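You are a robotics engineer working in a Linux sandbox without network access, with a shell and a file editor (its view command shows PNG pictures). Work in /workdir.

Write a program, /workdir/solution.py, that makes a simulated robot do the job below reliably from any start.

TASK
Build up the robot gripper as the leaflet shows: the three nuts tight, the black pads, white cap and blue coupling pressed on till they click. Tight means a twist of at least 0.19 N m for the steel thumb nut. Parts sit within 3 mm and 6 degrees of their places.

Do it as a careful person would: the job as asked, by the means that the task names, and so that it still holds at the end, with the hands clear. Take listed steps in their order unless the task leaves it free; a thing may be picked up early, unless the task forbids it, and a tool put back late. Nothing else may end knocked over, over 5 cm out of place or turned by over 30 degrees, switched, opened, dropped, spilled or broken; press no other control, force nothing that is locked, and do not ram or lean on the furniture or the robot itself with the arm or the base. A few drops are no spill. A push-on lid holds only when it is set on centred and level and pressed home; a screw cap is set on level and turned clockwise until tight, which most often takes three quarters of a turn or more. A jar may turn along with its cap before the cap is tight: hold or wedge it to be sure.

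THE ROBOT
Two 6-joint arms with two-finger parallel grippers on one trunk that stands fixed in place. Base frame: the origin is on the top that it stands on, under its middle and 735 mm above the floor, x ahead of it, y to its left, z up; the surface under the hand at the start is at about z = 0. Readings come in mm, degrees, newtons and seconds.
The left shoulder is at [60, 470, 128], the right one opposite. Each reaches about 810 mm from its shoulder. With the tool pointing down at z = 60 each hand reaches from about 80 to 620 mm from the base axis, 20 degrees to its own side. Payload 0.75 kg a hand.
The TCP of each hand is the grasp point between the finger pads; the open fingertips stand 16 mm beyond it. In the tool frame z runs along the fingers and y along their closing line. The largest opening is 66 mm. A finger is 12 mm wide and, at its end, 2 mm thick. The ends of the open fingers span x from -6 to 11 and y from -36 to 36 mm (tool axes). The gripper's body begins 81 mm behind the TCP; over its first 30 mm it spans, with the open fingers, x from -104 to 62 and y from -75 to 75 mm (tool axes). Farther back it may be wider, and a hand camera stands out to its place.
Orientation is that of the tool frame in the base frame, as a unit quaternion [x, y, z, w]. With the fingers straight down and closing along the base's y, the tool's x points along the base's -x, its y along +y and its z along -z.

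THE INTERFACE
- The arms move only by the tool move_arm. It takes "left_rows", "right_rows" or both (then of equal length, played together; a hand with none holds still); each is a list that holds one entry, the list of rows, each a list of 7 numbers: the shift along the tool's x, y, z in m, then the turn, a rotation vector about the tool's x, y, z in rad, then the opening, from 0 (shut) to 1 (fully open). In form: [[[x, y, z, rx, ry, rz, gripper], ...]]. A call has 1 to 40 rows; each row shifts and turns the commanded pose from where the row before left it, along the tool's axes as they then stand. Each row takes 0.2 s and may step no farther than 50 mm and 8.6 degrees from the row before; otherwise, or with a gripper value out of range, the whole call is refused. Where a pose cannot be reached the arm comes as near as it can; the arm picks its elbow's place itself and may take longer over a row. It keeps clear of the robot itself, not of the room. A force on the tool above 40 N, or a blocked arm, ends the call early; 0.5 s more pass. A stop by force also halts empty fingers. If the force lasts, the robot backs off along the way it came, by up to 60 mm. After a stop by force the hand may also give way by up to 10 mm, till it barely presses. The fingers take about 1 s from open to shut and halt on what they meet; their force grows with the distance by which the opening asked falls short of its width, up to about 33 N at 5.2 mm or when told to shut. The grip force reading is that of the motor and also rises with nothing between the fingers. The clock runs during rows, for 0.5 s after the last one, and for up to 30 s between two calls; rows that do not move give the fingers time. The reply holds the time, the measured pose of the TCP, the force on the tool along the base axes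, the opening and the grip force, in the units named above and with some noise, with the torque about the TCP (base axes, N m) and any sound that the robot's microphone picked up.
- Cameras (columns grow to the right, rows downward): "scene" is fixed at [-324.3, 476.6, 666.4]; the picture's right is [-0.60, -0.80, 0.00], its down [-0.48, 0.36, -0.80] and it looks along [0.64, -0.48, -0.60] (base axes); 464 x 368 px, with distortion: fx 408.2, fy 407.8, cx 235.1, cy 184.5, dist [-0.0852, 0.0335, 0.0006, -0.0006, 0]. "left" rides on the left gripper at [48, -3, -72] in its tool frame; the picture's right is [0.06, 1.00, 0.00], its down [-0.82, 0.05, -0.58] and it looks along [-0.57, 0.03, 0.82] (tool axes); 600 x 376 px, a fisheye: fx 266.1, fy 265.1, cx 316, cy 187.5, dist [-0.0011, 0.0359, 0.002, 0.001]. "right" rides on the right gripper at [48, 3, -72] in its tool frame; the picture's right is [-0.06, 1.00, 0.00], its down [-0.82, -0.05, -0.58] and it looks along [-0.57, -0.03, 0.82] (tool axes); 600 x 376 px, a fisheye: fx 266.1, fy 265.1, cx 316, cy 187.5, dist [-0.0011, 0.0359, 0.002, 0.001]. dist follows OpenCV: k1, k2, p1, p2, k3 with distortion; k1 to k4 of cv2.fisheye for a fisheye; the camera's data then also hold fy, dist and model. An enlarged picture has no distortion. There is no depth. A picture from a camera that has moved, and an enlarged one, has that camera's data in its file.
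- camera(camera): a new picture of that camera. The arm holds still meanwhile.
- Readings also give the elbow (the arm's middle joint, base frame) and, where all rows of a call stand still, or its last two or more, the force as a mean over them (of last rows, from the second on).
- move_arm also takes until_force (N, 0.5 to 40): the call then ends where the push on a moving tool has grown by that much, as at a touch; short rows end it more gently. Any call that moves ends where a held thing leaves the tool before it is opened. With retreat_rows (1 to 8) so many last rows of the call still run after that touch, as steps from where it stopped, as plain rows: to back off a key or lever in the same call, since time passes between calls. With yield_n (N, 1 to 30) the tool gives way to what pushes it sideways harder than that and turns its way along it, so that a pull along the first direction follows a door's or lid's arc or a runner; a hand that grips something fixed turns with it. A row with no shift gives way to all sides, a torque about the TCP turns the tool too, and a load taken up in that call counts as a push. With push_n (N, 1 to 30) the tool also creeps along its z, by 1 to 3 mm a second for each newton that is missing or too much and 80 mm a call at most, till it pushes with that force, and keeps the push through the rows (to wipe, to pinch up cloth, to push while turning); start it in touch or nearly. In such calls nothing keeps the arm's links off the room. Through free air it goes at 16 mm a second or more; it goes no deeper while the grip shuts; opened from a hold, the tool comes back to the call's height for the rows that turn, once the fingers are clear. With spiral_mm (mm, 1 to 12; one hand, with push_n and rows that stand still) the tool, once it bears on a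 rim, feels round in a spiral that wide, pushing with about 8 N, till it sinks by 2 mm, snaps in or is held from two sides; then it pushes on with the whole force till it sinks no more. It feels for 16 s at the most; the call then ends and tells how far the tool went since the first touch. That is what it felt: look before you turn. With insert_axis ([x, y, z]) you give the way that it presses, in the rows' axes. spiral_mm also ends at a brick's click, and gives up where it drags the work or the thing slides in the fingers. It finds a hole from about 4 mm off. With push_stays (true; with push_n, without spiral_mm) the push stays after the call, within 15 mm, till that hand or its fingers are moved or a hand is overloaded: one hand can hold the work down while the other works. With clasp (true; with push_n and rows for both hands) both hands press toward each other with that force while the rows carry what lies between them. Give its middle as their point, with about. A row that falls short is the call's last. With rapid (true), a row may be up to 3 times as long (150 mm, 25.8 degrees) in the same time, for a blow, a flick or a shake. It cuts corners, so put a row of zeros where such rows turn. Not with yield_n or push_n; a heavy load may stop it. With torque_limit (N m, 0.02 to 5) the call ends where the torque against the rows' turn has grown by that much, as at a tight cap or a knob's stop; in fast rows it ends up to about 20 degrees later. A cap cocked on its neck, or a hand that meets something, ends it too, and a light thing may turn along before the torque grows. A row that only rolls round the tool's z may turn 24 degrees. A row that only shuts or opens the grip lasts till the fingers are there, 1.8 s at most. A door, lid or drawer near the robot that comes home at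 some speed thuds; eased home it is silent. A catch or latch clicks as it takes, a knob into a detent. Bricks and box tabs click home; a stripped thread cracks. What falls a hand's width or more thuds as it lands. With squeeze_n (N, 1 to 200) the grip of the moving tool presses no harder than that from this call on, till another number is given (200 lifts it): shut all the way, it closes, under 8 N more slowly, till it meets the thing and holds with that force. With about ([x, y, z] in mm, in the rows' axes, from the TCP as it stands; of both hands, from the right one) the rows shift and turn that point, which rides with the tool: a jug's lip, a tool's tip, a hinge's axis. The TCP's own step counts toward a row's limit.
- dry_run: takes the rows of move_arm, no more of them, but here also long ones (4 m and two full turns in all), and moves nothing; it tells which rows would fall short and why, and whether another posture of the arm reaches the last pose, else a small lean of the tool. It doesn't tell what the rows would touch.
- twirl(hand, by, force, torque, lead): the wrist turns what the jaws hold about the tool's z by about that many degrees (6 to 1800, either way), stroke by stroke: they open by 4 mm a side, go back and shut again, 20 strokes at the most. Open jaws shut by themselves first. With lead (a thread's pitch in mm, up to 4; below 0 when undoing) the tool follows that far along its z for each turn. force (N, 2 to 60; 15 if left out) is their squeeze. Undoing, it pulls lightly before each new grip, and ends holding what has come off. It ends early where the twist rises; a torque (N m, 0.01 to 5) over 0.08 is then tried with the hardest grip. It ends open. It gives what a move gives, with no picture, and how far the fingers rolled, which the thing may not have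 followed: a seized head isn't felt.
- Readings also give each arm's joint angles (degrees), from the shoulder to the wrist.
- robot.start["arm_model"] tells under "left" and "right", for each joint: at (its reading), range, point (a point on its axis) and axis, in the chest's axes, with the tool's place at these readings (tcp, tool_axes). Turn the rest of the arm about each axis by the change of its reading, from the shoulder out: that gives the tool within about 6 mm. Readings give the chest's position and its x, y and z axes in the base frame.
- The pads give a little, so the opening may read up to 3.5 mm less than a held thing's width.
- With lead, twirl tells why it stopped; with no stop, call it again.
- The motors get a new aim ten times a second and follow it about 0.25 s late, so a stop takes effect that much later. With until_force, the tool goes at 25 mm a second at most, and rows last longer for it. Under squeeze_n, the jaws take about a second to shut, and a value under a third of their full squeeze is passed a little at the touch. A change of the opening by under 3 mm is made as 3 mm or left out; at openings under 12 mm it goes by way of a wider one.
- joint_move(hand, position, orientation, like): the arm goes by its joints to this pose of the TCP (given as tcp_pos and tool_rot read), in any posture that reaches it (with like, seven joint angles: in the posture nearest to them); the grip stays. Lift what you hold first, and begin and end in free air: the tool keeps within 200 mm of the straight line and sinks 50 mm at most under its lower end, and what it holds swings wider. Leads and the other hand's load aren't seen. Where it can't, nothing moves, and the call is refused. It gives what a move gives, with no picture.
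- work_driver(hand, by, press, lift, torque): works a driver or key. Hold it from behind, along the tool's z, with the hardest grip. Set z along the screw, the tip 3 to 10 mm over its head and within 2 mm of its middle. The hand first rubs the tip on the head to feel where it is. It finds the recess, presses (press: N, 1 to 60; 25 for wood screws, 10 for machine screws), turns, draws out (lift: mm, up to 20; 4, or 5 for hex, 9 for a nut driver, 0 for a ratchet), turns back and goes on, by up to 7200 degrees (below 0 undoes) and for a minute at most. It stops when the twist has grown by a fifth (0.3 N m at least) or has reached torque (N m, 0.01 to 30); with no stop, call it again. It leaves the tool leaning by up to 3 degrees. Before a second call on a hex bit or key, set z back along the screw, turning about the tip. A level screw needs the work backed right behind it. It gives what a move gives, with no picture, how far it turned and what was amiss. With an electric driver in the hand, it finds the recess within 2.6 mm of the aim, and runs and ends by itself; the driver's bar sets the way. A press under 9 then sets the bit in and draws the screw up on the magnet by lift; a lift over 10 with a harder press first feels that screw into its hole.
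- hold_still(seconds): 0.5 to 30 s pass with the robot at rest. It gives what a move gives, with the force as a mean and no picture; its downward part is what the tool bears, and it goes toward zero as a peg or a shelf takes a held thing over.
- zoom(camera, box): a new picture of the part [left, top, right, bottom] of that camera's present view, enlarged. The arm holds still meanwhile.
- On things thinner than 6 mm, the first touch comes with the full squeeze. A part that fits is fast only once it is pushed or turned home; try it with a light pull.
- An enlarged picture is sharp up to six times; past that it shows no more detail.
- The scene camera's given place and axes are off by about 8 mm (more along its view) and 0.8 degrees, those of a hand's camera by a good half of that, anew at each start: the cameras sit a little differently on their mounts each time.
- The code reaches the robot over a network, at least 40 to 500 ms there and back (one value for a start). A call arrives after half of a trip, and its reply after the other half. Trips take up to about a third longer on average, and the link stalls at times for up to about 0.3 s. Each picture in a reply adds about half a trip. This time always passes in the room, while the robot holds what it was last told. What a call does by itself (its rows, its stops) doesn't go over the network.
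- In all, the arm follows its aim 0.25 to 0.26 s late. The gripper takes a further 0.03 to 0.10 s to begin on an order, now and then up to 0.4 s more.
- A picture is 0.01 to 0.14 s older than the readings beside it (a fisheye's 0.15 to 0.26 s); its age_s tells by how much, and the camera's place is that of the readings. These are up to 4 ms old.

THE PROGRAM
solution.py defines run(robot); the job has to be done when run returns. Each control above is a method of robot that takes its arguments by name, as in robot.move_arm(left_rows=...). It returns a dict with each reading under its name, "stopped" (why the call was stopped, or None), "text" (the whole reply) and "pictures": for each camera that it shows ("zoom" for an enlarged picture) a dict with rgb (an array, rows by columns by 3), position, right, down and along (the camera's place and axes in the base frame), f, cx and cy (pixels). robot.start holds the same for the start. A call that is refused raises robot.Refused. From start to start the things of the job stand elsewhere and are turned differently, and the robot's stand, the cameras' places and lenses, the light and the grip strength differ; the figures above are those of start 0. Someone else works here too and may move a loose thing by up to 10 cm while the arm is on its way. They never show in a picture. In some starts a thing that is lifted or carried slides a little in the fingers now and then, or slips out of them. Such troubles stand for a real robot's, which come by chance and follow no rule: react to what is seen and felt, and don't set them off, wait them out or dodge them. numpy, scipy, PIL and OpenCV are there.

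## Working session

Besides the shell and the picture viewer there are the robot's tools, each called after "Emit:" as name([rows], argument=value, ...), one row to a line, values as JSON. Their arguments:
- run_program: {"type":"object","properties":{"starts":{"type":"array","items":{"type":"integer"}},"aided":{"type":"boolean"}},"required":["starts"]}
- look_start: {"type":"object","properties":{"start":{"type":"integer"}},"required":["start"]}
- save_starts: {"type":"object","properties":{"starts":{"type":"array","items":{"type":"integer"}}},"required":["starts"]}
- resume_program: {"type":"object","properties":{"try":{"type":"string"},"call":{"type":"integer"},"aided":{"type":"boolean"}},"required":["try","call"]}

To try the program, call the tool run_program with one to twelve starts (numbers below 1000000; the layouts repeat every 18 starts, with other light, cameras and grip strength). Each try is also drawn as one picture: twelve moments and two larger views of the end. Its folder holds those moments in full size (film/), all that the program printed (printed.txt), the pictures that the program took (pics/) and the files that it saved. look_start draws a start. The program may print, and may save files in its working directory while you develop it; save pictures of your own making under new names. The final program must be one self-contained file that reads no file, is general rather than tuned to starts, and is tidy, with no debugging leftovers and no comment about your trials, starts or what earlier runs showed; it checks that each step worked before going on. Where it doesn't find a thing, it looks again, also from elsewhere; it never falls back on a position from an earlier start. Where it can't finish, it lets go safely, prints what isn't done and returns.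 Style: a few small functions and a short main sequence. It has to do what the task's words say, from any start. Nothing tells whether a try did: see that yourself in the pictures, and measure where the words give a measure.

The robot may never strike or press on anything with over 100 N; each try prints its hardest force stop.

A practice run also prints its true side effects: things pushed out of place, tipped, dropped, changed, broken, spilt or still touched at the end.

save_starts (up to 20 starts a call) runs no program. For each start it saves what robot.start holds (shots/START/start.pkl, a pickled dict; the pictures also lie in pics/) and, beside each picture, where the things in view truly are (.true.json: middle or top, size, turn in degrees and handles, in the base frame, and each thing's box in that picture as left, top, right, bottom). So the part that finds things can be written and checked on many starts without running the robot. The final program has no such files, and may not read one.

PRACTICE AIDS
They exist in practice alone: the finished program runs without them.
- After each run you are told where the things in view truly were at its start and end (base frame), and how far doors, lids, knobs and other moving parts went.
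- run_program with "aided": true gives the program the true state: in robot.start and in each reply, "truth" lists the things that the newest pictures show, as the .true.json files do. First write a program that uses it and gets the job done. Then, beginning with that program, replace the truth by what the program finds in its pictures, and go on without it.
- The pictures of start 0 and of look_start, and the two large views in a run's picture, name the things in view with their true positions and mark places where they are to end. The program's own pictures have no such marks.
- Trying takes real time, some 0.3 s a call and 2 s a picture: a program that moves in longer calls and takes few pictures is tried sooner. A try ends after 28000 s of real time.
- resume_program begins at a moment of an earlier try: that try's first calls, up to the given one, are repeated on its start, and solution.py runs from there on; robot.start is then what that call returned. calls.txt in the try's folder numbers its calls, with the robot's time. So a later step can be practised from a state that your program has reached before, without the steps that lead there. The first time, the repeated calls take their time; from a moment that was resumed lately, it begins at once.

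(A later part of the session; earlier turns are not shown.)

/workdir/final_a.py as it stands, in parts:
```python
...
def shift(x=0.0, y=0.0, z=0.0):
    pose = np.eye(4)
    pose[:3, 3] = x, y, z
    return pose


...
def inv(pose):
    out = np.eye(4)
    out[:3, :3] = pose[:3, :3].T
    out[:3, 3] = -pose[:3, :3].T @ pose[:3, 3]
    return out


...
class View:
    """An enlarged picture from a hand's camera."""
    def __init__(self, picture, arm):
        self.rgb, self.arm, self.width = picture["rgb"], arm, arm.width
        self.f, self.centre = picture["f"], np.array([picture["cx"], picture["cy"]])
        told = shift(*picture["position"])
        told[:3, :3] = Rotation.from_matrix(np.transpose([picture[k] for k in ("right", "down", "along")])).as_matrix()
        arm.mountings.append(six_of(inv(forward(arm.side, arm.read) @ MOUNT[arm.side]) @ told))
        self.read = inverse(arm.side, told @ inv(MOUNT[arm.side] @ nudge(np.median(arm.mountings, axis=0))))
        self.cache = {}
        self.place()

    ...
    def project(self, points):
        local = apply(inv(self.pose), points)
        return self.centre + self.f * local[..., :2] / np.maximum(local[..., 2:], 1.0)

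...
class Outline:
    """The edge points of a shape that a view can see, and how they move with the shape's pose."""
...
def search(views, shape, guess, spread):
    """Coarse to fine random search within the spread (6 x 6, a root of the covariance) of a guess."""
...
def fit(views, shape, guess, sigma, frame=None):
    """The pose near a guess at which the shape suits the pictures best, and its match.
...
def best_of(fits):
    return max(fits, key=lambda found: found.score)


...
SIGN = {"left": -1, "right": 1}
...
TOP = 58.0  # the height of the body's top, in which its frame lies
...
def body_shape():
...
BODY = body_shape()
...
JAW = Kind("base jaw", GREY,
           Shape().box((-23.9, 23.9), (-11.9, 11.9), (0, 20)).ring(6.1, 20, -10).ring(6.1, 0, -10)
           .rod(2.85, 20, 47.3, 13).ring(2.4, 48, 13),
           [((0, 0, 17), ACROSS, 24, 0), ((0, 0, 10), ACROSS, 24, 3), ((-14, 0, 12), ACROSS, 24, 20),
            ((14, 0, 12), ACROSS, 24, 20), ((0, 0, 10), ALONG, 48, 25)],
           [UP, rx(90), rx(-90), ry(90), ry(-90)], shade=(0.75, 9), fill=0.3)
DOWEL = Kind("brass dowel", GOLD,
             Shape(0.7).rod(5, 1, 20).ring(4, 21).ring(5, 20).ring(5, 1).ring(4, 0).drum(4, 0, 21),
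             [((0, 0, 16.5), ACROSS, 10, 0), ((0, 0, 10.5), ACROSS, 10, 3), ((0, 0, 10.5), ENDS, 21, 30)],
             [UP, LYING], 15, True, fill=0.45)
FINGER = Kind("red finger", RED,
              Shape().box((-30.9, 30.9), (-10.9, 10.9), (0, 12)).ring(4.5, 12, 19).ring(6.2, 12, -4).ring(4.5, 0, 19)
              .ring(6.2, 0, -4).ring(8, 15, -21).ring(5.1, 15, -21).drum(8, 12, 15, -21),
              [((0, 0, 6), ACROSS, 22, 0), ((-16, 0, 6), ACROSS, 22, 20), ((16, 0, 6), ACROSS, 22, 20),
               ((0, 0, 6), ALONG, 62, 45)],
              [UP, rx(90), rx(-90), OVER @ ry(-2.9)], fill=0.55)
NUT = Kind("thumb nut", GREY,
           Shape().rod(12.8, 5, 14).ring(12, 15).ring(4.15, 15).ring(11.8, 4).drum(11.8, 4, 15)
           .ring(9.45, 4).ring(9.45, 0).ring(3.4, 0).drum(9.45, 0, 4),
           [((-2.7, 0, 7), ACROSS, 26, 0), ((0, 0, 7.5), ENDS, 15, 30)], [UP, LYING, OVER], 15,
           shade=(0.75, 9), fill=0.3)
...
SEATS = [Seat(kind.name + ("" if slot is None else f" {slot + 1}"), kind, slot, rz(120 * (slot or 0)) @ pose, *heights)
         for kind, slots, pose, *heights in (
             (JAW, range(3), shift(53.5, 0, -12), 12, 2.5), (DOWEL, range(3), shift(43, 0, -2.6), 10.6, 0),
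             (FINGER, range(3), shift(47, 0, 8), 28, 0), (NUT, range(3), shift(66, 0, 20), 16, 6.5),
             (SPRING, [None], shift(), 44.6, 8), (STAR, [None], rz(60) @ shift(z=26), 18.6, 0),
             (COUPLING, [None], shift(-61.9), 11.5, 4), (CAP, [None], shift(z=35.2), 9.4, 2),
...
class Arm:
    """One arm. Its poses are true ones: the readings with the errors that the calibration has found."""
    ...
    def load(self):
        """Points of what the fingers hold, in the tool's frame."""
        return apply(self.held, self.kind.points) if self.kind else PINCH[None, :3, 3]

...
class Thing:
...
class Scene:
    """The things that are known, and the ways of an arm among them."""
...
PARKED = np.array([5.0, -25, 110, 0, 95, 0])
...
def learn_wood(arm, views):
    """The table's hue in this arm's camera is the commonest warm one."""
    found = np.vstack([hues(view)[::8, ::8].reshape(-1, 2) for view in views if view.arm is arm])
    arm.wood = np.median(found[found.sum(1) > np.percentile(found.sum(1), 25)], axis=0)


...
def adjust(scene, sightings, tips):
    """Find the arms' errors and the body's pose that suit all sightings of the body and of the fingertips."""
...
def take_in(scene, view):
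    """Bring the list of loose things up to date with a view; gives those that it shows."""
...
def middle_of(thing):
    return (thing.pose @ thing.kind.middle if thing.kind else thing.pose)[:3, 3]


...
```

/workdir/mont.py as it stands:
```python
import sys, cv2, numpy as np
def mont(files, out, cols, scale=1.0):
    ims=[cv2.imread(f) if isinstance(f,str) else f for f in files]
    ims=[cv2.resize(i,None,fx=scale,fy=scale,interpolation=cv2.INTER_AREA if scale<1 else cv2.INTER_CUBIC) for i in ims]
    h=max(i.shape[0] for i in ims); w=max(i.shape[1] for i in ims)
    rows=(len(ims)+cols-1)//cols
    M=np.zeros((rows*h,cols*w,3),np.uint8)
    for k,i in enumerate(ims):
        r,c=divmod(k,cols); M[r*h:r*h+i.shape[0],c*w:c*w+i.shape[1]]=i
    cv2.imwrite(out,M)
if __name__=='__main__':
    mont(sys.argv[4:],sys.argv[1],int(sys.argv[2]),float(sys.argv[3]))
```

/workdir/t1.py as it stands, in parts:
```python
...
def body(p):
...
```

View /workdir/runs/047_start123/film.png

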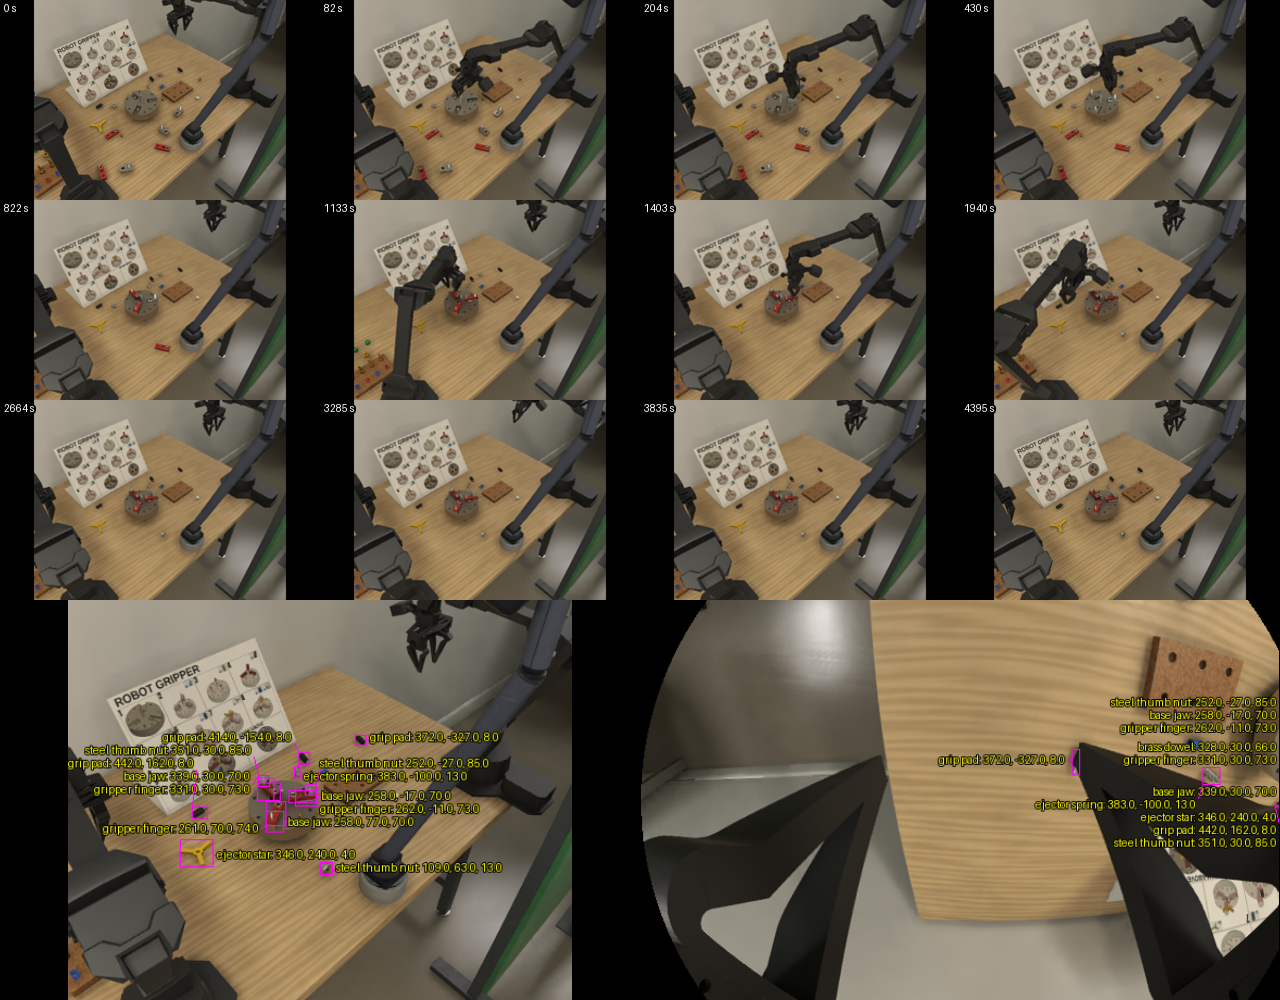

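```bash
cd /workdir; cat > t63.py <<'E'
import glob,json,re,cv2,numpy as np
r='runs/047_start123'
P=np.array([109,63,13.])
out=[]
for f in sorted(glob.glob(r+'/pics/*_zoom.json'),key=lambda f:int(re.search(r'(\d+)_zoom',f)[1])):
    n=int(re.search(r'(\d+)_zoom',f)[1]); j=json.load(open(f))
    if n<600: continue
    d=P-np.array(j['position']); l=np.array([d@np.array(j[k]) for k in('right','down','along')])
    if l[2]<=0: continue
    u,v=j['cx']+j['f']*l[0]/l[2], j['cy']+j['f']*l[1]/l[2]
    im=cv2.imread(f[:-5]+'.png'); h,w=im.shape[:2]
    if 10<u<w-10 and 10<v<h-10: out.append((n,round(np.linalg.norm(d)),round(u),round(v),round(j['f']/l[2],2)))
print(len(out)); print(out[:40])
tiles=[]
for n,d,u,v,s in [o for o in out if o[0]>780][:12]:
    im=cv2.imread(f'{r}/pics/{n:03d}_zoom.png'); R=int(45*s); im=cv2.copyMakeBorder(im,R,R,R,R,0)[v:v+2*R,u:u+2*R]
    im=cv2.resize(im,(240,240)); cv2.putText(im,f'{n} {d}',(4,20),0,0.7,(0,255,255),2); tiles.append(im)
while len(tiles)%6: tiles.append(tiles[0]*0)
cv2.imwrite('v/a.png',np.vstack([np.hstack(tiles[i:i+6]) for i in range(0,len(tiles),6)]))
E
python3 t63.py; grep -n "NUT" src/e_parts.py | cut -c1-160; cat src/i_find.py
```

```text
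48
[(812, 121, 480, 251, np.float64(7.91)), (819, 160, 372, 214, np.float64(3.79)), (822, 101, 89, 226, np.float64(11.41)), (828, 106, 111, 165, np.float64(9.84)), (835, 285, 194, 225, np.float64(1.74)), (837, 159, 280, 221, np.float64(3.75)), (841, 289, 288, 228, np.float64(1.67)), (859, 338, 186, 359, np.float64(1.85)), (927, 331, 299, 323, np.float64(1.89)), (929, 386, 169, 583, np.float64(1.59)), (990, 360, 144, 491, np.float64(1.71)), (992, 335, 356, 258, np.float64(1.94)), (994, 380, 405, 575, np.float64(1.57)), (1058, 337, 194, 354, np.float64(1.86)), (1127, 335, 279, 323, np.float64(1.89)), (1180, 355, 148, 477, np.float64(1.73)), (1182, 329, 375, 331, np.float64(1.85)), (1185, 384, 224, 579, np.float64(1.57)), (1246, 391, 17, 541, np.float64(1.67)), (1248, 338, 213, 353, np.float64(1.85)), (1315, 381, 37, 504, np.float64(1.71)), (1317, 331, 262, 337, np.float64(1.86)), (1380, 357, 151, 466, np.float64(1.73)), (1382, 336, 384, 338, np.float64(1.85)), (1384, 378, 231, 580, np.float64(1.58)), (1435, 330, 220, 311, np.float64(1.9)), (1500, 388, 27, 530, np.float64(1.69)), (1502, 335, 231, 342, np.float64(1.86)), (1552, 356, 148, 472, np.float64(1.73)), (1554, 336, 384, 335, np.float64(1.86)), (1556, 379, 236, 587, np.float64(1.57)), (1621, 383, 37, 509, np.float64(1.7)), (1623, 333, 260, 339, np.float64(1.87)), (1689, 338, 195, 271, np.float64(1.96)), (1754, 359, 144, 478, np.float64(1.73)), (1756, 334, 377, 331, np.float64(1.87)), (1758, 376, 228, 576, np.float64(1.57)), (1808, 335, 276, 316, np.float64(1.89)), (1871, 396, 14, 553, np.float64(1.65)), (1873, 337, 197, 357, np.float64(1.85))]
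107:NUT = Kind("thumb nut", GREY,
130:KINDS = (JAW, DOWEL, FINGER, NUT, SPRING, STAR, COUPLING, CAP, PAD)
139:             (FINGER, range(3), shift(47, 0, 8), 28, 0), (NUT, range(3), shift(66, 0, 20), 16, 6.5),
# ---------------------------------------------------------------- finding the parts

LEAFLET = 420.0  # its width
SURE = 0.68  # a likeness that needs no second opinion
DOUBT = 0.08  # what a part has to match better by, to be taken to lie in an unusual way
NEAR = 230.0  # a view from nearer than this overrules the earlier ones


def patches(mask):
    count, labels = cv2.connectedComponents(mask.astype(np.uint8))
    return [labels == k for k in range(1, count)]


def morph(mask, how, *size):
    return cv2.morphologyEx(np.uint8(mask), how, np.ones((size[0], size[-1]))) > 0


def mark_boards(scene, views):
    """Note the cork boards, and whatever stands on one that is not the kit's own."""
    seen = colours_at(views, 15)
    share = np.isin(seen, (CORK, GOLD, RED, BLUE)).sum(0) / np.maximum((seen != HIDDEN).sum(0), 1)
    for patch in patches(morph(share > 0.3, cv2.MORPH_OPEN, 3)):
        if (patch & (seen == CORK).any(0)).sum() * CELL ** 2 > 3000:
            middle, size, angle = cv2.minAreaRect(GRID[patch].astype(np.float32))
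            pose = shift(*middle) @ rz(angle + 90 * (size[0] > size[1]))
            view = min(views, key=lambda view: np.linalg.norm(view.project([*middle, 15]) - view.centre))
            found, score = best_of(fit([view], cork_shape(), pose @ rz(half), [7, 7, 1, 0.3, 0.3, 4])
                                   for half in (0, 180))
            laden = np.isin(seen, (GOLD, RED, BLUE)).any(0)[morph(patch, cv2.MORPH_ERODE, 7)].mean() > 0.1
            say('cork', middle, size, score, np.isin(seen, (GOLD, RED, BLUE)).any(0)[morph(patch, cv2.MORPH_ERODE, 7)].mean())  # DEV
            rough = Shape().block(*np.outer(np.sort(size) / 2 + 8, [-1, 1]), (0, 50 if laden else 17))
            scene.things.append(Thing(rough, pose) if laden or score < 0.55 else Thing(cork_shape(), found))


def mark_leaflets(scene, views):
    """Note the leaflets, which lean back from a line on the table."""
    seen = colours_at(views, 0)
    solid = (seen == GREY).any(0) & ((seen == WOOD).sum(0) <= (seen == GREY).sum(0) / 4)
    solid[GRID[..., 0] < scene.body.pose[0, 3] + 130] = 0
    solid = morph(morph(solid, cv2.MORPH_CLOSE, 2), cv2.MORPH_OPEN, 9)
    for patch in patches(morph(solid, cv2.MORPH_DILATE, 9, 25)):
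        columns = (patch & solid).any(0)
        xs, ys = GRID[(patch & solid).argmax(0), 0, 0][columns], GRID[0, columns, 1]
        front = xs < np.percentile(xs, 30) + 25
        if front.sum() > 12:
            ys, (slope, x) = ys[front], np.polyfit(ys[front], xs[front], 1)
            more = np.clip(LEAFLET - np.ptp(ys), 0, 50) + 4
            corners = [(x + slope * y + back, y, z) for y in (ys.min() - more, ys.max() + more)
                       for back, z in ((-6, 0), (125, 280), (220, 280), (220, 0))]
            scene.things.append(Thing(Shape().hull(corners), np.eye(4)))


def likeness(view, kind, pose, patch):
    """How well a part at that pose accounts for the edges, the colour and the shade of a patch."""
    inside = silhouette(view, [(kind.shape, pose)]) & ~view.hidden
    own = inside & (colours(view) == kind.colour)
    if own.sum() < max(20, kind.fill * inside.sum()):
        return 0.0
    if kind.colour == GREY and (colours(view)[inside] == GOLD).mean() > 0.3:
        return 0.0
    table = morph(inside, cv2.MORPH_DILATE, 15) & ~inside & ~view.hidden
    shade = np.median(view.rgb[own]) / np.median(view.rgb[table]) if table.any() else kind.shade[0]
    covered = morph(inside, cv2.MORPH_DILATE, 7)[patch].mean()
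    view.last = round(own.sum() / inside.sum(), 2), round(float(shade), 2), round(float(covered), 2)  # DEV
    shaded = 1 if kind.shade[0] <= shade <= kind.shade[1] else 0.6
    sunk = any(shape.gaps(apply(inv(where) @ pose, kind.points)).min() < -3 for shape, where in view.screens[1:])
    return match([view], kind.shape, pose) * (0.4 + 0.6 * covered) * shaded * (0.85 if sunk else 1)


def level_frame(kind, pose):
    """A level frame in the part's middle."""
    return shift(*(pose @ kind.middle)[:3, 3])


def leading(scored, count):
    """So many of these tuples as begin with the highest scores."""
    return sorted(scored, key=lambda t: -t[0])[:count]


def guesses(view, patch, kind, rest):
    """The likeliest few poses of a part that lies that way where a patch is, by its edges alone."""
    depth = cv2.distanceTransform(np.uint8(morph(patch, cv2.MORPH_CLOSE, 15)), cv2.DIST_L2, 3)
    seeds = np.array([np.argwhere(patch).mean(0), np.argwhere(depth > 0.9 * depth.max())[0]])[:, ::-1]
    spots = view.on_plane(seeds, min(apply(rest, kind.points)[:, 2].max(), 20) * 0.7)[:, :2]
    steps = np.array([(x, y, 0) for x in range(-8, 9, 2) for y in range(-8, 9, 2)], float)
    blur = 3 if view.pose[2, 3] > NEAR else 6
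    tries = []
    for spot in spots[:1 + (np.linalg.norm(spots[0] - spots[1]) > 8)]:
        for yaw in range(0, kind.period if abs(rest[2, 2]) > 0.9 else 360, 15):
            pose = shift(*spot) @ rz(yaw) @ rest
            outline = Outline(view, kind.shape, pose)
            if len(outline.points) > 20:
                score = outline.support(np.c_[steps @ pose[:3, :3], 0 * steps], blur).mean(1)
                tries.append((score.max(), shift(*steps[score.argmax()]) @ pose))
    return leading(tries, 3)


def settle(view, patch, kind, pose, sigma):
    """The likeness, kind and pose of a part on the table, fitted from a guess."""
    pose = fit([view], kind.shape, pose, [sigma, sigma, 1.5, 0.4, 0.4, 5], level_frame(kind, pose)).pose
    return likeness(view, kind, pose, patch), kind, pose


def unusual(kind, pose):
    """Whether a part lies otherwise than it is laid out."""
    return np.abs((pose @ kind.alike)[:, 2, 2] - kind.rests[0][2, 2]).min() > 0.2


def identify(view, patch, kinds, hints, whole):
    """How surely a patch shows a part, its kind and its pose: as a known thing, else lying as usual, else anyhow."""
    def merit(found):
        return found[0] and found[0] - DOUBT * unusual(*found[1:])

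    shown = np.bincount(colours(view)[patch], minlength=8) / patch.sum()
    colour = next((c for c in (RED, BLUE, GOLD) if shown[c] > 0.25), GREY)
    patch = patch & (colours(view) == colour)
    found = [(0.0, None, None)] + [settle(view, patch, t.kind, t.pose, 4) for t in hints if t.kind.colour == colour]
    for rests in (slice(1), slice(1, None)):
        if whole and patch.sum() > 20 and not any(t[0] >= SURE and not unusual(*t[1:]) for t in found):
            rough = [(likeness(view, kind, pose, patch) ** 0.3 * score, kind, pose)
                     for kind in kinds if kind.colour == colour
                     for rest in kind.rests[rests] for score, pose in guesses(view, patch, kind, rest)]
            found += [settle(view, patch, kind, pose, 1.5) for score, kind, pose in leading(rough, 4) if score]
    best = max(found, key=merit)
    if best[1] in (JAW, FINGER, COUPLING, PAD):
        best = max(best, settle(view, patch, best[1], best[1].reverse(best[2]), 3), key=merit)
    return best


def in_sight(view, thing):
    """The share of a thing's edges that nothing hides in a view."""
    screens, view.screens = view.screens, []
    whole = Outline(view, thing.shape, thing.pose, framed=False).seen.sum()
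    view.screens = screens
    return Outline(view, thing.shape, thing.pose).seen.sum() / max(whole, 1)


def lump(outline):
    """Something unknown that stands on these points of the table."""
    middle = np.r_[outline.mean(0)[:2], 0]
    rim = cv2.convexHull((outline - middle)[:, :2].astype(np.float32))[:, 0]
    return Thing(Shape().hull([(*(0.8 * p), z) for p in rim for z in (0, 20)]), shift(*middle), loose=True)


def open_seats(scene, kind):
    return [seat for seat in SEATS if seat.kind is kind and seat.name not in scene.built]


def sighted(scene, view):
    """The loose things that a view shows."""
    coloured = ~np.isin(colours(view), (WOOD, CORK, HIDDEN)) & ~view.hidden
    known = [(t, silhouette(view, [(t.shape, t.pose)], 4)) for t in scene.things if t.kind]
    found, kinds = [], [kind for kind in KINDS if open_seats(scene, kind)]
    for _ in range(3):
        taken = silhouette(view, [(t.shape, t.pose) for t in found], round(2.5 * view.f / view.pose[2, 3]))
        for patch in patches(morph(coloured & ~taken, cv2.MORPH_CLOSE, 5)):
            outline = view.on_plane(np.argwhere(patch)[:, ::-1], 10)
            area = patch.sum() * (np.linalg.norm(outline[0] - view.pose[:3, 3]) / view.f) ** 2
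            if not 35 < area < 5000 or outline[:, 0].mean() < 0:
                continue
            whole = patch[2:-2, 2:-2].sum() == patch.sum()
            hints = [t for t, covered in known if covered[patch].mean() > 0.2]
            score, kind, pose = identify(view, patch, kinds, hints, whole)
            doubt = DOUBT if score and unusual(kind, pose) and view.pose[2, 3] >= NEAR else 0
            least = 0.4 if any(t.kind is kind and t.score > 0.55 for t in hints) else 0.5
            thing = Thing(kind.shape, pose, kind, True) if score > least + doubt else None
            if kind: say('   patch', view.n, outline.mean(0)[:2].round(), round(area), kind and kind.name, round(score, 2), thing and round(in_sight(view, thing), 2), kind and likeness(view, kind, pose, patch) and view.last)  # DEV
            if thing and in_sight(view, thing) > 0.5 and not any(clash(thing, other) for other in found):
                close = distance(view.pose, pose) < NEAR
                thing.score = (score - doubt) * min(1.0, 0.1 + in_sight(view, thing)) + 0.12 * close
                found.append(thing)
            elif area > 120 and whole and not morph(patch, cv2.MORPH_DILATE, 5)[view.hidden | taken].any():
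                found.append(lump(outline))
            else:
                coloured &= ~patch
    return found


def clash(a, b):
    """Whether two things would stand in the same place."""
    return distance(a.pose, b.pose) < 60 and any(
        p.shape.gaps(apply(inv(p.pose) @ q.pose, [c.mean(0) for c in q.shape.corners])).min() < 1
        for p, q in ((a, b), (b, a)))


def take_in(scene, view):
    """Bring the list of loose things up to date with a view; gives those that it shows."""
    view.screens = view.screens[:1] + [(t.shape, t.pose) for t in scene.fixtures + scene.things if not t.loose]
    view.hidden = silhouette(view, view.screens, 3)
    found = sighted(scene, view)
    for old in [thing for thing in scene.things if thing.loose]:
        near = distance(view.pose, old.pose) < NEAR
        rivals = [new for new in found if clash(new, old) or new.kind and new.kind is old.kind
                  and distance(new.pose @ new.kind.middle, old.pose @ new.kind.middle) < 9.5]
        covered = silhouette(view, [(old.shape, old.pose)])
        clear = covered[3:-3, 3:-3].sum() == covered.sum() > 0 and view.hidden[covered].mean() < 0.15
        if old.kind and old.kind.colour == GREY and clear and (colours(view)[covered] == GOLD).mean() > 0.5:
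            old.kind, old.score = None, 1.0
        if rivals and max(new.score for new in rivals) < old.score - 0.25 * near:
            found = [new for new in found if new not in rivals]
        elif rivals or clear and (near or (colours(view)[covered] == WOOD).mean() > 0.9):
            scene.things.remove(old)
    scene.things += found
    view.cache.clear()
    return found


def look_over(scene, arm, point, fars, radius):
    """Look down at a spot of the table, from the first of these distances that suits; gives the loose things seen."""
    for far in fars:
        way = vantage(scene, arm, point, far)
        if way:
            scene.go(arm, way[1])
            return take_in(scene, arm.look(point, radius))
    return []
```

View /workdir/v/a.png

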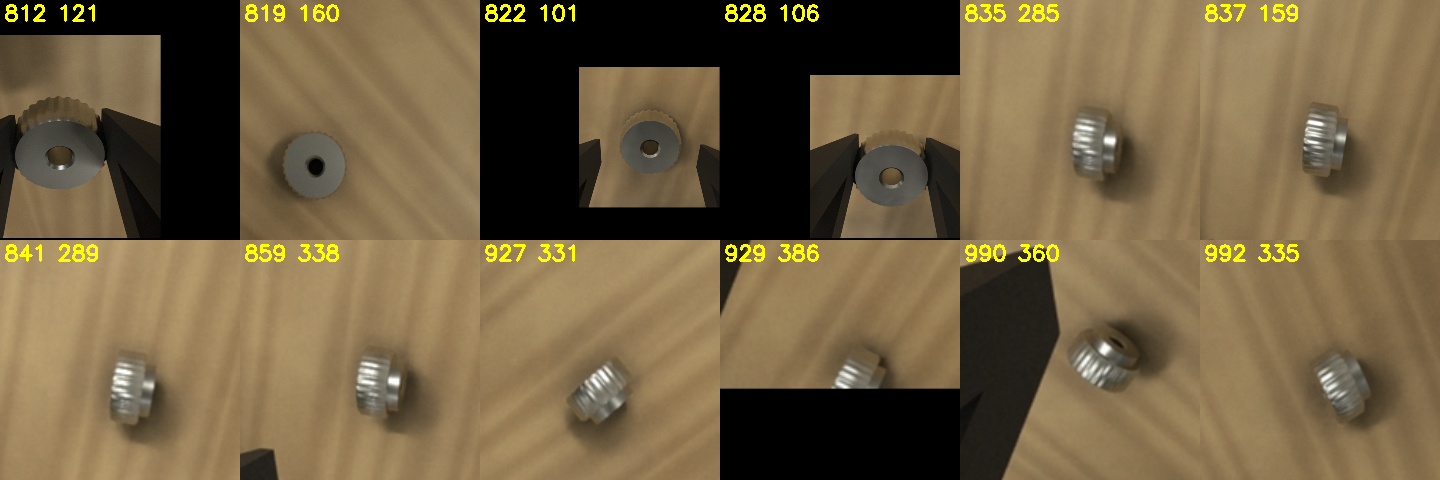

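```bash
cd /workdir; cat t34.py | cut -c1-220; sed -n '100,128p' src/e_parts.py; cat src/h_calib.py | sed -n '1,200p' | grep -v DEV; cat runs/047_start123/pics/837_zoom.json | tr -d ' \n' | cut -c1-500
```

```text
from devlib import *
exec(open('log.py').read().split('def restore')[1].join(['def restore','']).split('UNTIL=99')[0])
_N=[0]
def load(run,tag):
    st=pickle.load(open(rundir(run)+f'/ck_{tag}.pkl','rb'))
    arms=[Arm.__new__(Arm) for s in SIGN]
    for a,s in zip(arms,SIGN): a.side=s; a.width=66
    scene=Scene(arms); more=restore(scene,st)
    for a in arms: a.read=a.aimed-a.errors[:6]
    return scene
if __name__=='__main__':
    scene=load('028_start16',8)
    def show(): print([(t.kind and t.kind.name,middle_of(t).round(),round(t.score,2),t.pose[2,2].round(1)) for t in scene.things if t.loose and np.hypot(*(middle_of(t)[:2]-[200,-110]))<90])
    show()
    scene.things=[t for t in scene.things if t.kind is not FINGER]
    say=lambda *a:0
    import builtins
    for v in views_of('028_start16',only={333,369,373,375,377}):
        take_in(scene,v); print(v.n); show()
    seats=[s for s in SEATS if s.kind is FINGER and s.name not in scene.built]
    print(choose(scene,seats))
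             [UP, LYING], 15, True, fill=0.45)
FINGER = Kind("red finger", RED,
              Shape().box((-30.9, 30.9), (-10.9, 10.9), (0, 12)).ring(4.5, 12, 19).ring(6.2, 12, -4).ring(4.5, 0, 19)
              .ring(6.2, 0, -4).ring(8, 15, -21).ring(5.1, 15, -21).drum(8, 12, 15, -21),
              [((0, 0, 6), ACROSS, 22, 0), ((-16, 0, 6), ACROSS, 22, 20), ((16, 0, 6), ACROSS, 22, 20),
               ((0, 0, 6), ALONG, 62, 45)],
              [UP, rx(90), rx(-90), OVER @ ry(-2.9)], fill=0.55)
NUT = Kind("thumb nut", GREY,
           Shape().rod(12.8, 5, 14).ring(12, 15).ring(4.15, 15).ring(11.8, 4).drum(11.8, 4, 15)
           .ring(9.45, 4).ring(9.45, 0).ring(3.4, 0).drum(9.45, 0, 4),
           [((-2.7, 0, 7), ACROSS, 26, 0), ((0, 0, 7.5), ENDS, 15, 30)], [UP, LYING, OVER], 15,
           shade=(0.75, 9), fill=0.3)
SPRING = Kind("spring", GREY, spring_shape(), [((0, 0, 20), ACROSS, 15, 0), ((0, 0, 13), ACROSS, 15, 5)],
              [UP, LYING], 15, True, shade=(0.7, 9), fill=0.15, squeeze=18)
STAR = Kind("yellow star", GOLD, star_shape(), [((22, 0, 5), ACROSS, 10, 0), ((32, 0, 5), ACROSS, 10, 20)],
            [UP], 120, True)
COUPLING = Kind("blue coupling", BLUE,
                Shape(0.7).rod(8, 0.5, 20.5).ring(8, 0.5).ring(5.25, 0).ring(8, 20.5).ring(6.5, 22).drum(6.5, 0, 22)
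                .rod(5.5, 22, 25).ring(5.5, 25).ring(2.1, 25),
                [((0, 0, 15), ACROSS, 16, 0), ((0, 0, 10), ACROSS, 16, 10), ((0, 0, 20), ACROSS, 16, 40),
                 ((0, 0, 2), ACROSS, 16, 40), ((0, 0, 12.5), ENDS, 25, 30)],
                [LYING, UP, OVER], 15, fill=0.3)
CAP = Kind("white cap", GREY,
           Shape(0.7).rod(8.5, 0, 12).ring(8.5, 0).ring(4.2, 0).ring(8.5, 12).ring(7, 13.5).drum(7, 0, 13.5),
           [((0, 0, 7), ACROSS, 17, 0), ((0, 0, 7), ENDS, 13.5, 30)], [UP, LYING, OVER], 15, shade=(1.1, 9))
PAD = Kind("black pad", GREY,
           Shape(0.7).rod(4, 1, 10).ring(3, 0).ring(4, 1).ring(7.55, 10).rod(8.15, 11, 37).ring(7, 39).drum(7, 10, 39),
           [((0, 0, 28), ACROSS, 16.5, 0), ((0, 0, 21), ACROSS, 16.5, 10), ((0, 0, 36), ACROSS, 16.5, 40),
            ((0, 0, 12), ACROSS, 16.5, 40), ((0, 0, 19.5), ENDS, 39, 30)],
# ---------------------------------------------------------------- colours

def hues(view):
    """Per pixel: how red and how yellow it is, whatever its brightness."""
    tone = np.log(cv2.GaussianBlur(view.rgb.astype(np.float32), (0, 0), 1.3) + 6)
    return tone[..., :2] - tone[..., 1:]


def silhouette(view, solids, grow=0):
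    """The pixels that (shape, pose) pairs cover."""
    mask = np.zeros(view.rgb.shape[:2], np.uint8)
    for shape, pose in solids:
        for corners in shape.corners:
            local = apply(inv(view.pose) @ pose, corners)
            if local[:, 2].min() > 1:
                pixels = (view.centre + view.f * local[:, :2] / local[:, 2:]).clip(-3e4, 3e4)
                cv2.fillConvexPoly(mask, cv2.convexHull(pixels.astype(np.int32)), 1)
    return cv2.dilate(mask, cv2.getStructuringElement(cv2.MORPH_ELLIPSE, (2 * grow + 1,) * 2)) > 0


def learn_wood(arm, views):
    """The table's hue in this arm's camera is the commonest warm one."""
    found = np.vstack([hues(view)[::8, ::8].reshape(-1, 2) for view in views if view.arm is arm])
    arm.wood = np.median(found[found.sum(1) > np.percentile(found.sum(1), 25)], axis=0)


def colours(view):
    """Per pixel: its colour, told from the table's."""
    if "colours" not in view.cache:
        off = hues(view) - view.arm.wood
        hidden = silhouette(view, view.screens[:1], 6)
        plain = (np.abs(off).max(2) < 0.07) & ~hidden
        if plain.mean() > 0.1:
            off -= np.median(off[plain], axis=0)
        red, yellow = off[..., 0], off[..., 1]
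        ruddy = red - 0.55 * yellow > 0.055
        view.cache["colours"] = np.select(
            [hidden, red > 0.3 + np.maximum(yellow, 0), (red < -0.25) & (yellow > -0.1), yellow > 0.16 + 0.06 * ruddy,
             red + yellow < -0.75, 0.6 * red + yellow < -0.14, ruddy],
            [HIDDEN, RED, OTHER, GOLD, BLUE, GREY, CORK], WOOD).astype(np.uint8)
    return view.cache["colours"]


CELL = 4.0
GRID = np.stack(np.meshgrid(np.arange(-60, 700, CELL), np.arange(-600, 600, CELL), indexing="ij"), -1)


def colours_at(views, height):
    """Per view and per cell of the grid at that height: the colour seen there."""
    points = np.dstack([GRID, np.full(GRID.shape[:2], height)])
    return np.array([cv2.remap(colours(view), view.project(points).astype(np.float32), None, cv2.INTER_NEAREST,
                               borderValue=HIDDEN) for view in views])


# ---------------------------------------------------------------- the body, and calibrating on it

def find_body(scene, views):
    """Look for a grey disc with table round it, and fit the body there."""
    seen = colours_at(views, TOP)
    grey = ((seen == GREY).sum(0) / np.maximum((seen != HIDDEN).sum(0), 1)).astype(np.float32)
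    radius = np.hypot(*np.mgrid[-30:31, -30:31]) * CELL
    disc, ring = radius < 72, (radius > 92) & (radius < 115)
    score = cv2.filter2D(grey, -1, disc / disc.sum() - ring / ring.sum()) + 1e-3 * (seen != HIDDEN).any(0)
    for thing in scene.fixtures:
        score[np.linalg.norm(GRID - thing.pose[:2, 3], axis=2) < 150] = -1
    middle = np.r_[GRID.reshape(-1, 2)[score.argmax()], TOP]
    scene.body = Thing(BODY, shift(*middle))
    scene.things = [scene.body]
    for arm in sorted(scene.arms, key=lambda arm: arm is not views[-1].arm):
        for far in (230, 280):
            way = vantage(scene, arm, middle, far)
            if way:
                scene.go(arm, way[1])
                view = arm.look(middle, 105)
                rough = best_of(fit([view], BODY, shift(*middle) @ rz(yaw), [12, 12, 8, 2, 2, 12])
                                for yaw in range(0, 120, 30))
                pose, score = fit([view], BODY, rough.pose, [1] * 6)
                if score > 0.6:
                    scene.body.pose = shift(*pose[:2, 3], TOP) @ rz(yaw_of(pose))
                    return
    raise Mishap("the gripper's body does not show")


ERROR_SIZES = np.array([1.2, 0.6, 0.6, 3.0, 2.5, 3.0, 4, 4, 8, 0.6, 0.6, 0.6])
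SIGHTINGS = ((0, 0, 200), (70, 25, 170), (140, 0, 170), (140, -35, 200), (50, -35, 170), (-50, -35, 200),
             (-140, -30, 170), (-140, 10, 220), (-70, 25, 190), (0, 20, 160))  # heading, lean, distance


def adjust(scene, sightings, tips):
    """Find the arms' errors and the body's pose that suit all sightings of the body and of the fingertips."""
    def misfit(x):
        body = inv(shift(*x[:3]) @ rz(x[3]))
        errors = dict(zip(scene.arms, x[4:].reshape(2, 12)))
        mounts = {arm: MOUNT[arm.side] @ nudge(errors[arm][6:]) for arm in scene.arms}
        gaps = [six_of(body @ forward(arm.side, read + errors[arm][:6]) @ mounts[arm] @ seen) * [3, 3, 3, 7, 7, 7]
                for arm, read, seen in sightings]
        gaps += [six_of(mounts[arm] @ seen) * [3, 3, 3, 0, 0, 2] for arm, seen in tips]
        return np.r_[np.ravel(gaps), (x[2] - TOP) / 0.5, x[4:] / np.tile(ERROR_SIZES, 2)]

    x = np.r_[scene.body.pose[:3, 3], yaw_of(scene.body.pose), np.ravel([arm.errors for arm in scene.arms])]
    x = least_squares(misfit, least_squares(misfit, x, max_nfev=4).x, loss="soft_l1", f_scale=2, max_nfev=6).x
    scene.body.pose = shift(*x[:3]) @ rz(x[3])
    for arm, errors in zip(scene.arms, x[4:].reshape(2, 12)):
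        arm.errors = errors


def calibrate(scene):
    """Let each hand's camera look at the body from all round."""
    sightings, tips, votes = [], [], np.zeros(3)
    for arm in sorted(scene.arms, key=lambda arm: arm is not scene.busy):
        count = 0
        for heading, lean, far in SIGHTINGS:
            middle = scene.body.pose[:3, 3]
            outward = np.degrees(np.arctan2(*(middle - shoulder(arm.side))[1::-1]))
            yaws = outward + heading + np.array([0, -15, 15])
            way = vantage(scene, arm, middle, far, [lean, lean * 0.7, lean - 12], yaws)
            if way:
                scene.go(arm, way[1])
                view = arm.look(middle, 90)
                sigma = np.array([12, 12, 12, 3.5, 3.5, 3.5]) / (1, 1.7, 2.5, 3.5, 5)[min(count, 4)]
                pose, score = best_of(fit([view], BODY, scene.body.pose, sigma * k) for k in (0.4, 1))
                if score > 0.65:
                    count += 1
                    sightings.append((arm, view.read, inv(view.pose) @ pose))
                    votes += [evidence(view, NIPPLE, pose @ rz(yaw)) for yaw in (0, 120, 240)]
                    view.screens = []
                    pose, score = fit([view], fingertips(view.width), view.tool, [1, 1, 1.5, 0.05, 0.05, 0.5])
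                    if count > 3 and score > 0.75:
                        tips.append((arm, inv(view.pose) @ pose))
                    adjust(scene, sightings, tips)
        if count < 4:
            raise Mishap(f"the {arm.side} camera has not seen enough of the body")
    scene.body.pose = scene.body.pose @ rz(120 * votes.argmax())


def survey(scene, offset=0.0):
    """Views of the whole table within reach, from above."""
    views = []
    for arm in sorted(scene.arms, key=lambda arm: arm is not scene.busy):
        spots = ((290, 420), (470, 420), (480, 250), (280, 255), (100, 260), (110, 85), (280, 85), (450, 80))
        for x, y in spots[::-1 if scene.busy is arm else 1]:
            point = np.array([x + offset, offset / 2 - SIGN[arm.side] * y, 0])
            way = vantage(scene, arm, point, 350)
            if way:
                scene.go(arm, way[1])
                views.append(arm.look(point, 150))
    return views


{"position":[112.8,49.1,171.5],"right":[0.9805,0.191,0.0467],"down":[0.1603,-0.9143,0.372],"along":[0.1138,-0.3573,-0.9271],"f":530.7,"cx":311.6,"cy":492.0,"age_s":0.208}
```

```bash
cd /workdir; cat > t64.py <<'E'
from devlib import *
import json,re,glob,builtins
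np.set_printoptions(precision=2, suppress=True, linewidth=200)
R='runs/047_start123'
def pic(n):
    j=json.load(open(f'{R}/pics/{n:03d}_zoom.json')); j['rgb']=cv2.imread(f'{R}/pics/{n:03d}_zoom.png')[...,::-1].copy(); return j
arms=[Arm.__new__(Arm) for s in SIGN]
for a,s in zip(arms,SIGN): a.side=s; a.width=66; a.errors=np.zeros(12); a.read=PARKED; a.mountings=[]
def view_of(n,arm):
    arm.mountings=[np.zeros(6)]*5; v=View(pic(n),arm); v.n=n; return v
scene=Scene(arms); scene.body=Thing(body_shape(),shift(285,30,TOP)); scene.things=[scene.body]
ns=sorted(int(re.search(r'(\d+)_zoom',f)[1]) for f in glob.glob(R+'/pics/*_zoom.json'))
cal=[]
for n in ns:
    if n>100: break
    j=pic(n); d=np.array([285,30,58])-j['position']; l=np.array([d@j[k] for k in('right','down','along')])
    u=j['cx']+j['f']*l[0]/l[2]-j['rgb'].shape[1]/2; v=j['cy']+j['f']*l[1]/l[2]-j['rgb'].shape[0]/2
    if np.hypot(u,v)<90 and l[2]<260: cal.append(n)
print(cal)
left=arms[0]; sightings=[]
for k,n in enumerate([n for n in cal if n>cal[-1]-17]):
    v=view_of(n,left); sigma=np.array([12,12,12,3.5,3.5,3.5])/(1,1.7,2.5,3.5,5)[min(len(sightings),4)]
    pose,score=best_of(fit([v],BODY,scene.body.pose,sigma*k) for k in (0.4,1))
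    print(n,round(score,2),v.read.round())
    if score>0.65: sightings.append((left,v.read,inv(v.pose)@pose)); adjust(scene,sightings,[])
print(left.errors,scene.body.pose[:3,3])
learn_wood(left,[view_of(n,left) for n in ns[:7]])
pickle.dump((left.errors,left.wood),open('/tmp/l123.pkl','wb'))
scene.built={s.name:s.pose for s in SEATS if s.kind in (JAW,DOWEL,FINGER) or s.name in('thumb nut 1','thumb nut 3')}
for n in (835,837,841,859,927,992):
    v=view_of(n,left); found=take_in(scene,v)
    print(n,[(t.kind and t.kind.name,t.pose[:3,3].round(),t.pose[2,2].round(1),round(t.score,2)) for t in scene.things if t.loose and np.hypot(*(t.pose[:2,3]-[109,63]))<40])
E
python3 t64.py 2>&1 | cut -c1-200
```

```text
[48, 51, 54, 56, 59, 62, 66, 69, 72, 74, 77, 79, 82, 84, 86]
72 0.86 [ 56.  20.  81.  12.  73. 113.]
74 0.85 [ 69.  37.  45. -10. 104. 128.]
77 0.83 [ 69.  25.  72. -12.  80.  71.]
79 0.83 [ 60.  19.  75.   5.  77. -41.]
82 0.89 [  62.   33.   57.    4.   94. -128.]
84 0.85 [  71.   21.   68.  -12.   84. -118.]
86 0.83 [ 80.  38.  51. -27. 100. -73.]
[-0.   -0.37  0.25  2.    0.81  0.25 -0.33 -0.11 -3.2   0.39 -0.01 -0.01] [275.82  26.55  57.86]
   patch 835 [97. 62.] 427 white cap 0.52 1.0 (np.float64(0.74), 1.2, 0.79)
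   patch 835 [274. -78.] 202 thumb nut 0.61 0.5 (np.float64(0.95), 1.15, 0.99)
   patch 835 [97. 55.] 88 thumb nut 0.63 1.0 (np.float64(0.55), 1.14, 1.0)
835 [('white cap', array([97., 67.,  0.]), np.float64(1.0), np.float64(0.52))]
   patch 837 [100.  63.] 429 white cap 0.57 1.0 (np.float64(0.94), 1.23, 0.83)
   patch 837 [100.  54.] 45 thumb nut 0.43 None (np.float64(0.43), 0.97, 1.0)
837 [('white cap', array([100.,  71.,   8.]), np.float64(-0.0), np.float64(0.69))]
   patch 841 [100.  63.] 398 thumb nut 0.53 1.0 (np.float64(0.58), 1.14, 1.0)
   patch 841 [ 322. -161.] 207 blue coupling 0.42 None (np.float64(0.33), 0.73, 0.98)
841 [('white cap', array([100.,  71.,   8.]), np.float64(-0.0), np.float64(0.69))]
   patch 859 [97. 61.] 358 thumb nut 0.56 1.0 (np.float64(0.49), 1.22, 1.0)
859 [('white cap', array([100.,  71.,   8.]), np.float64(-0.0), np.float64(0.69))]
   patch 927 [100.  63.] 352 spring 0.67 1.0 (np.float64(0.98), 1.26, 0.84)
   patch 927 [101.  55.] 50 thumb nut 0.64 1.0 (np.float64(0.43), 1.01, 1.0)
927 [('white cap', array([100.,  71.,   8.]), np.float64(-0.0), np.float64(0.69))]
   patch 992 [101.  63.] 402 thumb nut 0.59 1.0 (np.float64(0.55), 1.25, 1.0)
992 [('white cap', array([100.,  71.,   8.]), np.float64(-0.0), np.float64(0.69))]
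```

```bash
cd /workdir; cat > t65.py <<'E'
exec(open('t64.py').read().split('cal=[]')[0])
left=arms[0]; left.errors,left.wood=pickle.load(open('/tmp/l123.pkl','rb'))
scene.body.pose=shift(275.8,26.5,58)
scene.built={s.name:s.pose for s in SEATS if s.kind is not NUT or s.name in('thumb nut 1','thumb nut 3')}
tiles=[]
for n in (835,837,841,859,927,992):
    scene.things=[scene.body]
    v=view_of(n,left); found=take_in(scene,v)
    ts=[t for t in scene.things if t.loose and np.hypot(*(t.pose[:2,3]-[109,63]))<40]
    print(n,[(t.kind and t.kind.name,middle_of(t).round(),t.pose[:3,2].round(1),round(t.score,2)) for t in ts])
    im=v.rgb[...,::-1].copy(); c=v.project(np.array([100,62,12.])).astype(int); s=v.f/np.linalg.norm(v.pose[:3,3]-[100,62,12]); Rr=int(25*s)
    im=cv2.resize(cv2.copyMakeBorder(im,Rr,Rr,Rr,Rr,0)[c[1]:c[1]+2*Rr,c[0]:c[0]+2*Rr],(400,400),interpolation=cv2.INTER_CUBIC)
    for t in ts:
        for p in Outline(v,t.shape,t.pose).pixels: cv2.circle(im,tuple(((p-c+Rr)*200/Rr).astype(int).tolist()),1,(0,0,255),-1)
    tiles.append(im)
cv2.imwrite('v/a.png',np.vstack([np.hstack(tiles[:3]),np.hstack(tiles[3:])]))
E
python3 t65.py 2>&1 | cut -c1-200
```

```text
   patch 835 [97. 62.] 427 thumb nut 0.52 1.0 (np.float64(0.31), 0.95, 0.68)
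   patch 835 [275. -78.] 202 thumb nut 0.61 0.5 (np.float64(0.95), 1.15, 0.99)
   patch 835 [93. 67.] 134 thumb nut 0.61 1.0 (np.float64(0.55), 1.14, 1.0)
835 [('thumb nut', array([107.,  55.,   7.]), array([ 0., -0.,  1.]), np.float64(0.52))]
   patch 837 [100.  63.] 429 thumb nut 0.67 1.0 (np.float64(0.77), 1.24, 1.0)
837 [('thumb nut', array([101.,  62.,  13.]), array([-1., -0., -0.]), np.float64(0.79))]
   patch 841 [100.  63.] 398 thumb nut 0.63 1.0 (np.float64(0.76), 1.3, 1.0)
841 [('thumb nut', array([100.,  62.,  13.]), array([-1., -0.,  0.]), np.float64(0.55))]
   patch 859 [97. 61.] 358 thumb nut 0.56 1.0 (np.float64(0.49), 1.22, 1.0)
859 [('thumb nut', array([102.,  65.,   7.]), array([0., 0., 1.]), np.float64(0.56))]
   patch 927 [100.  63.] 352 thumb nut 0.64 1.0 (np.float64(0.56), 1.19, 1.0)
927 [('thumb nut', array([98., 63.,  8.]), array([-0., -0.,  1.]), np.float64(0.64))]
   patch 992 [101.  63.] 402 thumb nut 0.59 1.0 (np.float64(0.55), 1.25, 1.0)
992 [('thumb nut', array([97., 63.,  7.]), array([0., 0., 1.]), np.float64(0.59))]
```

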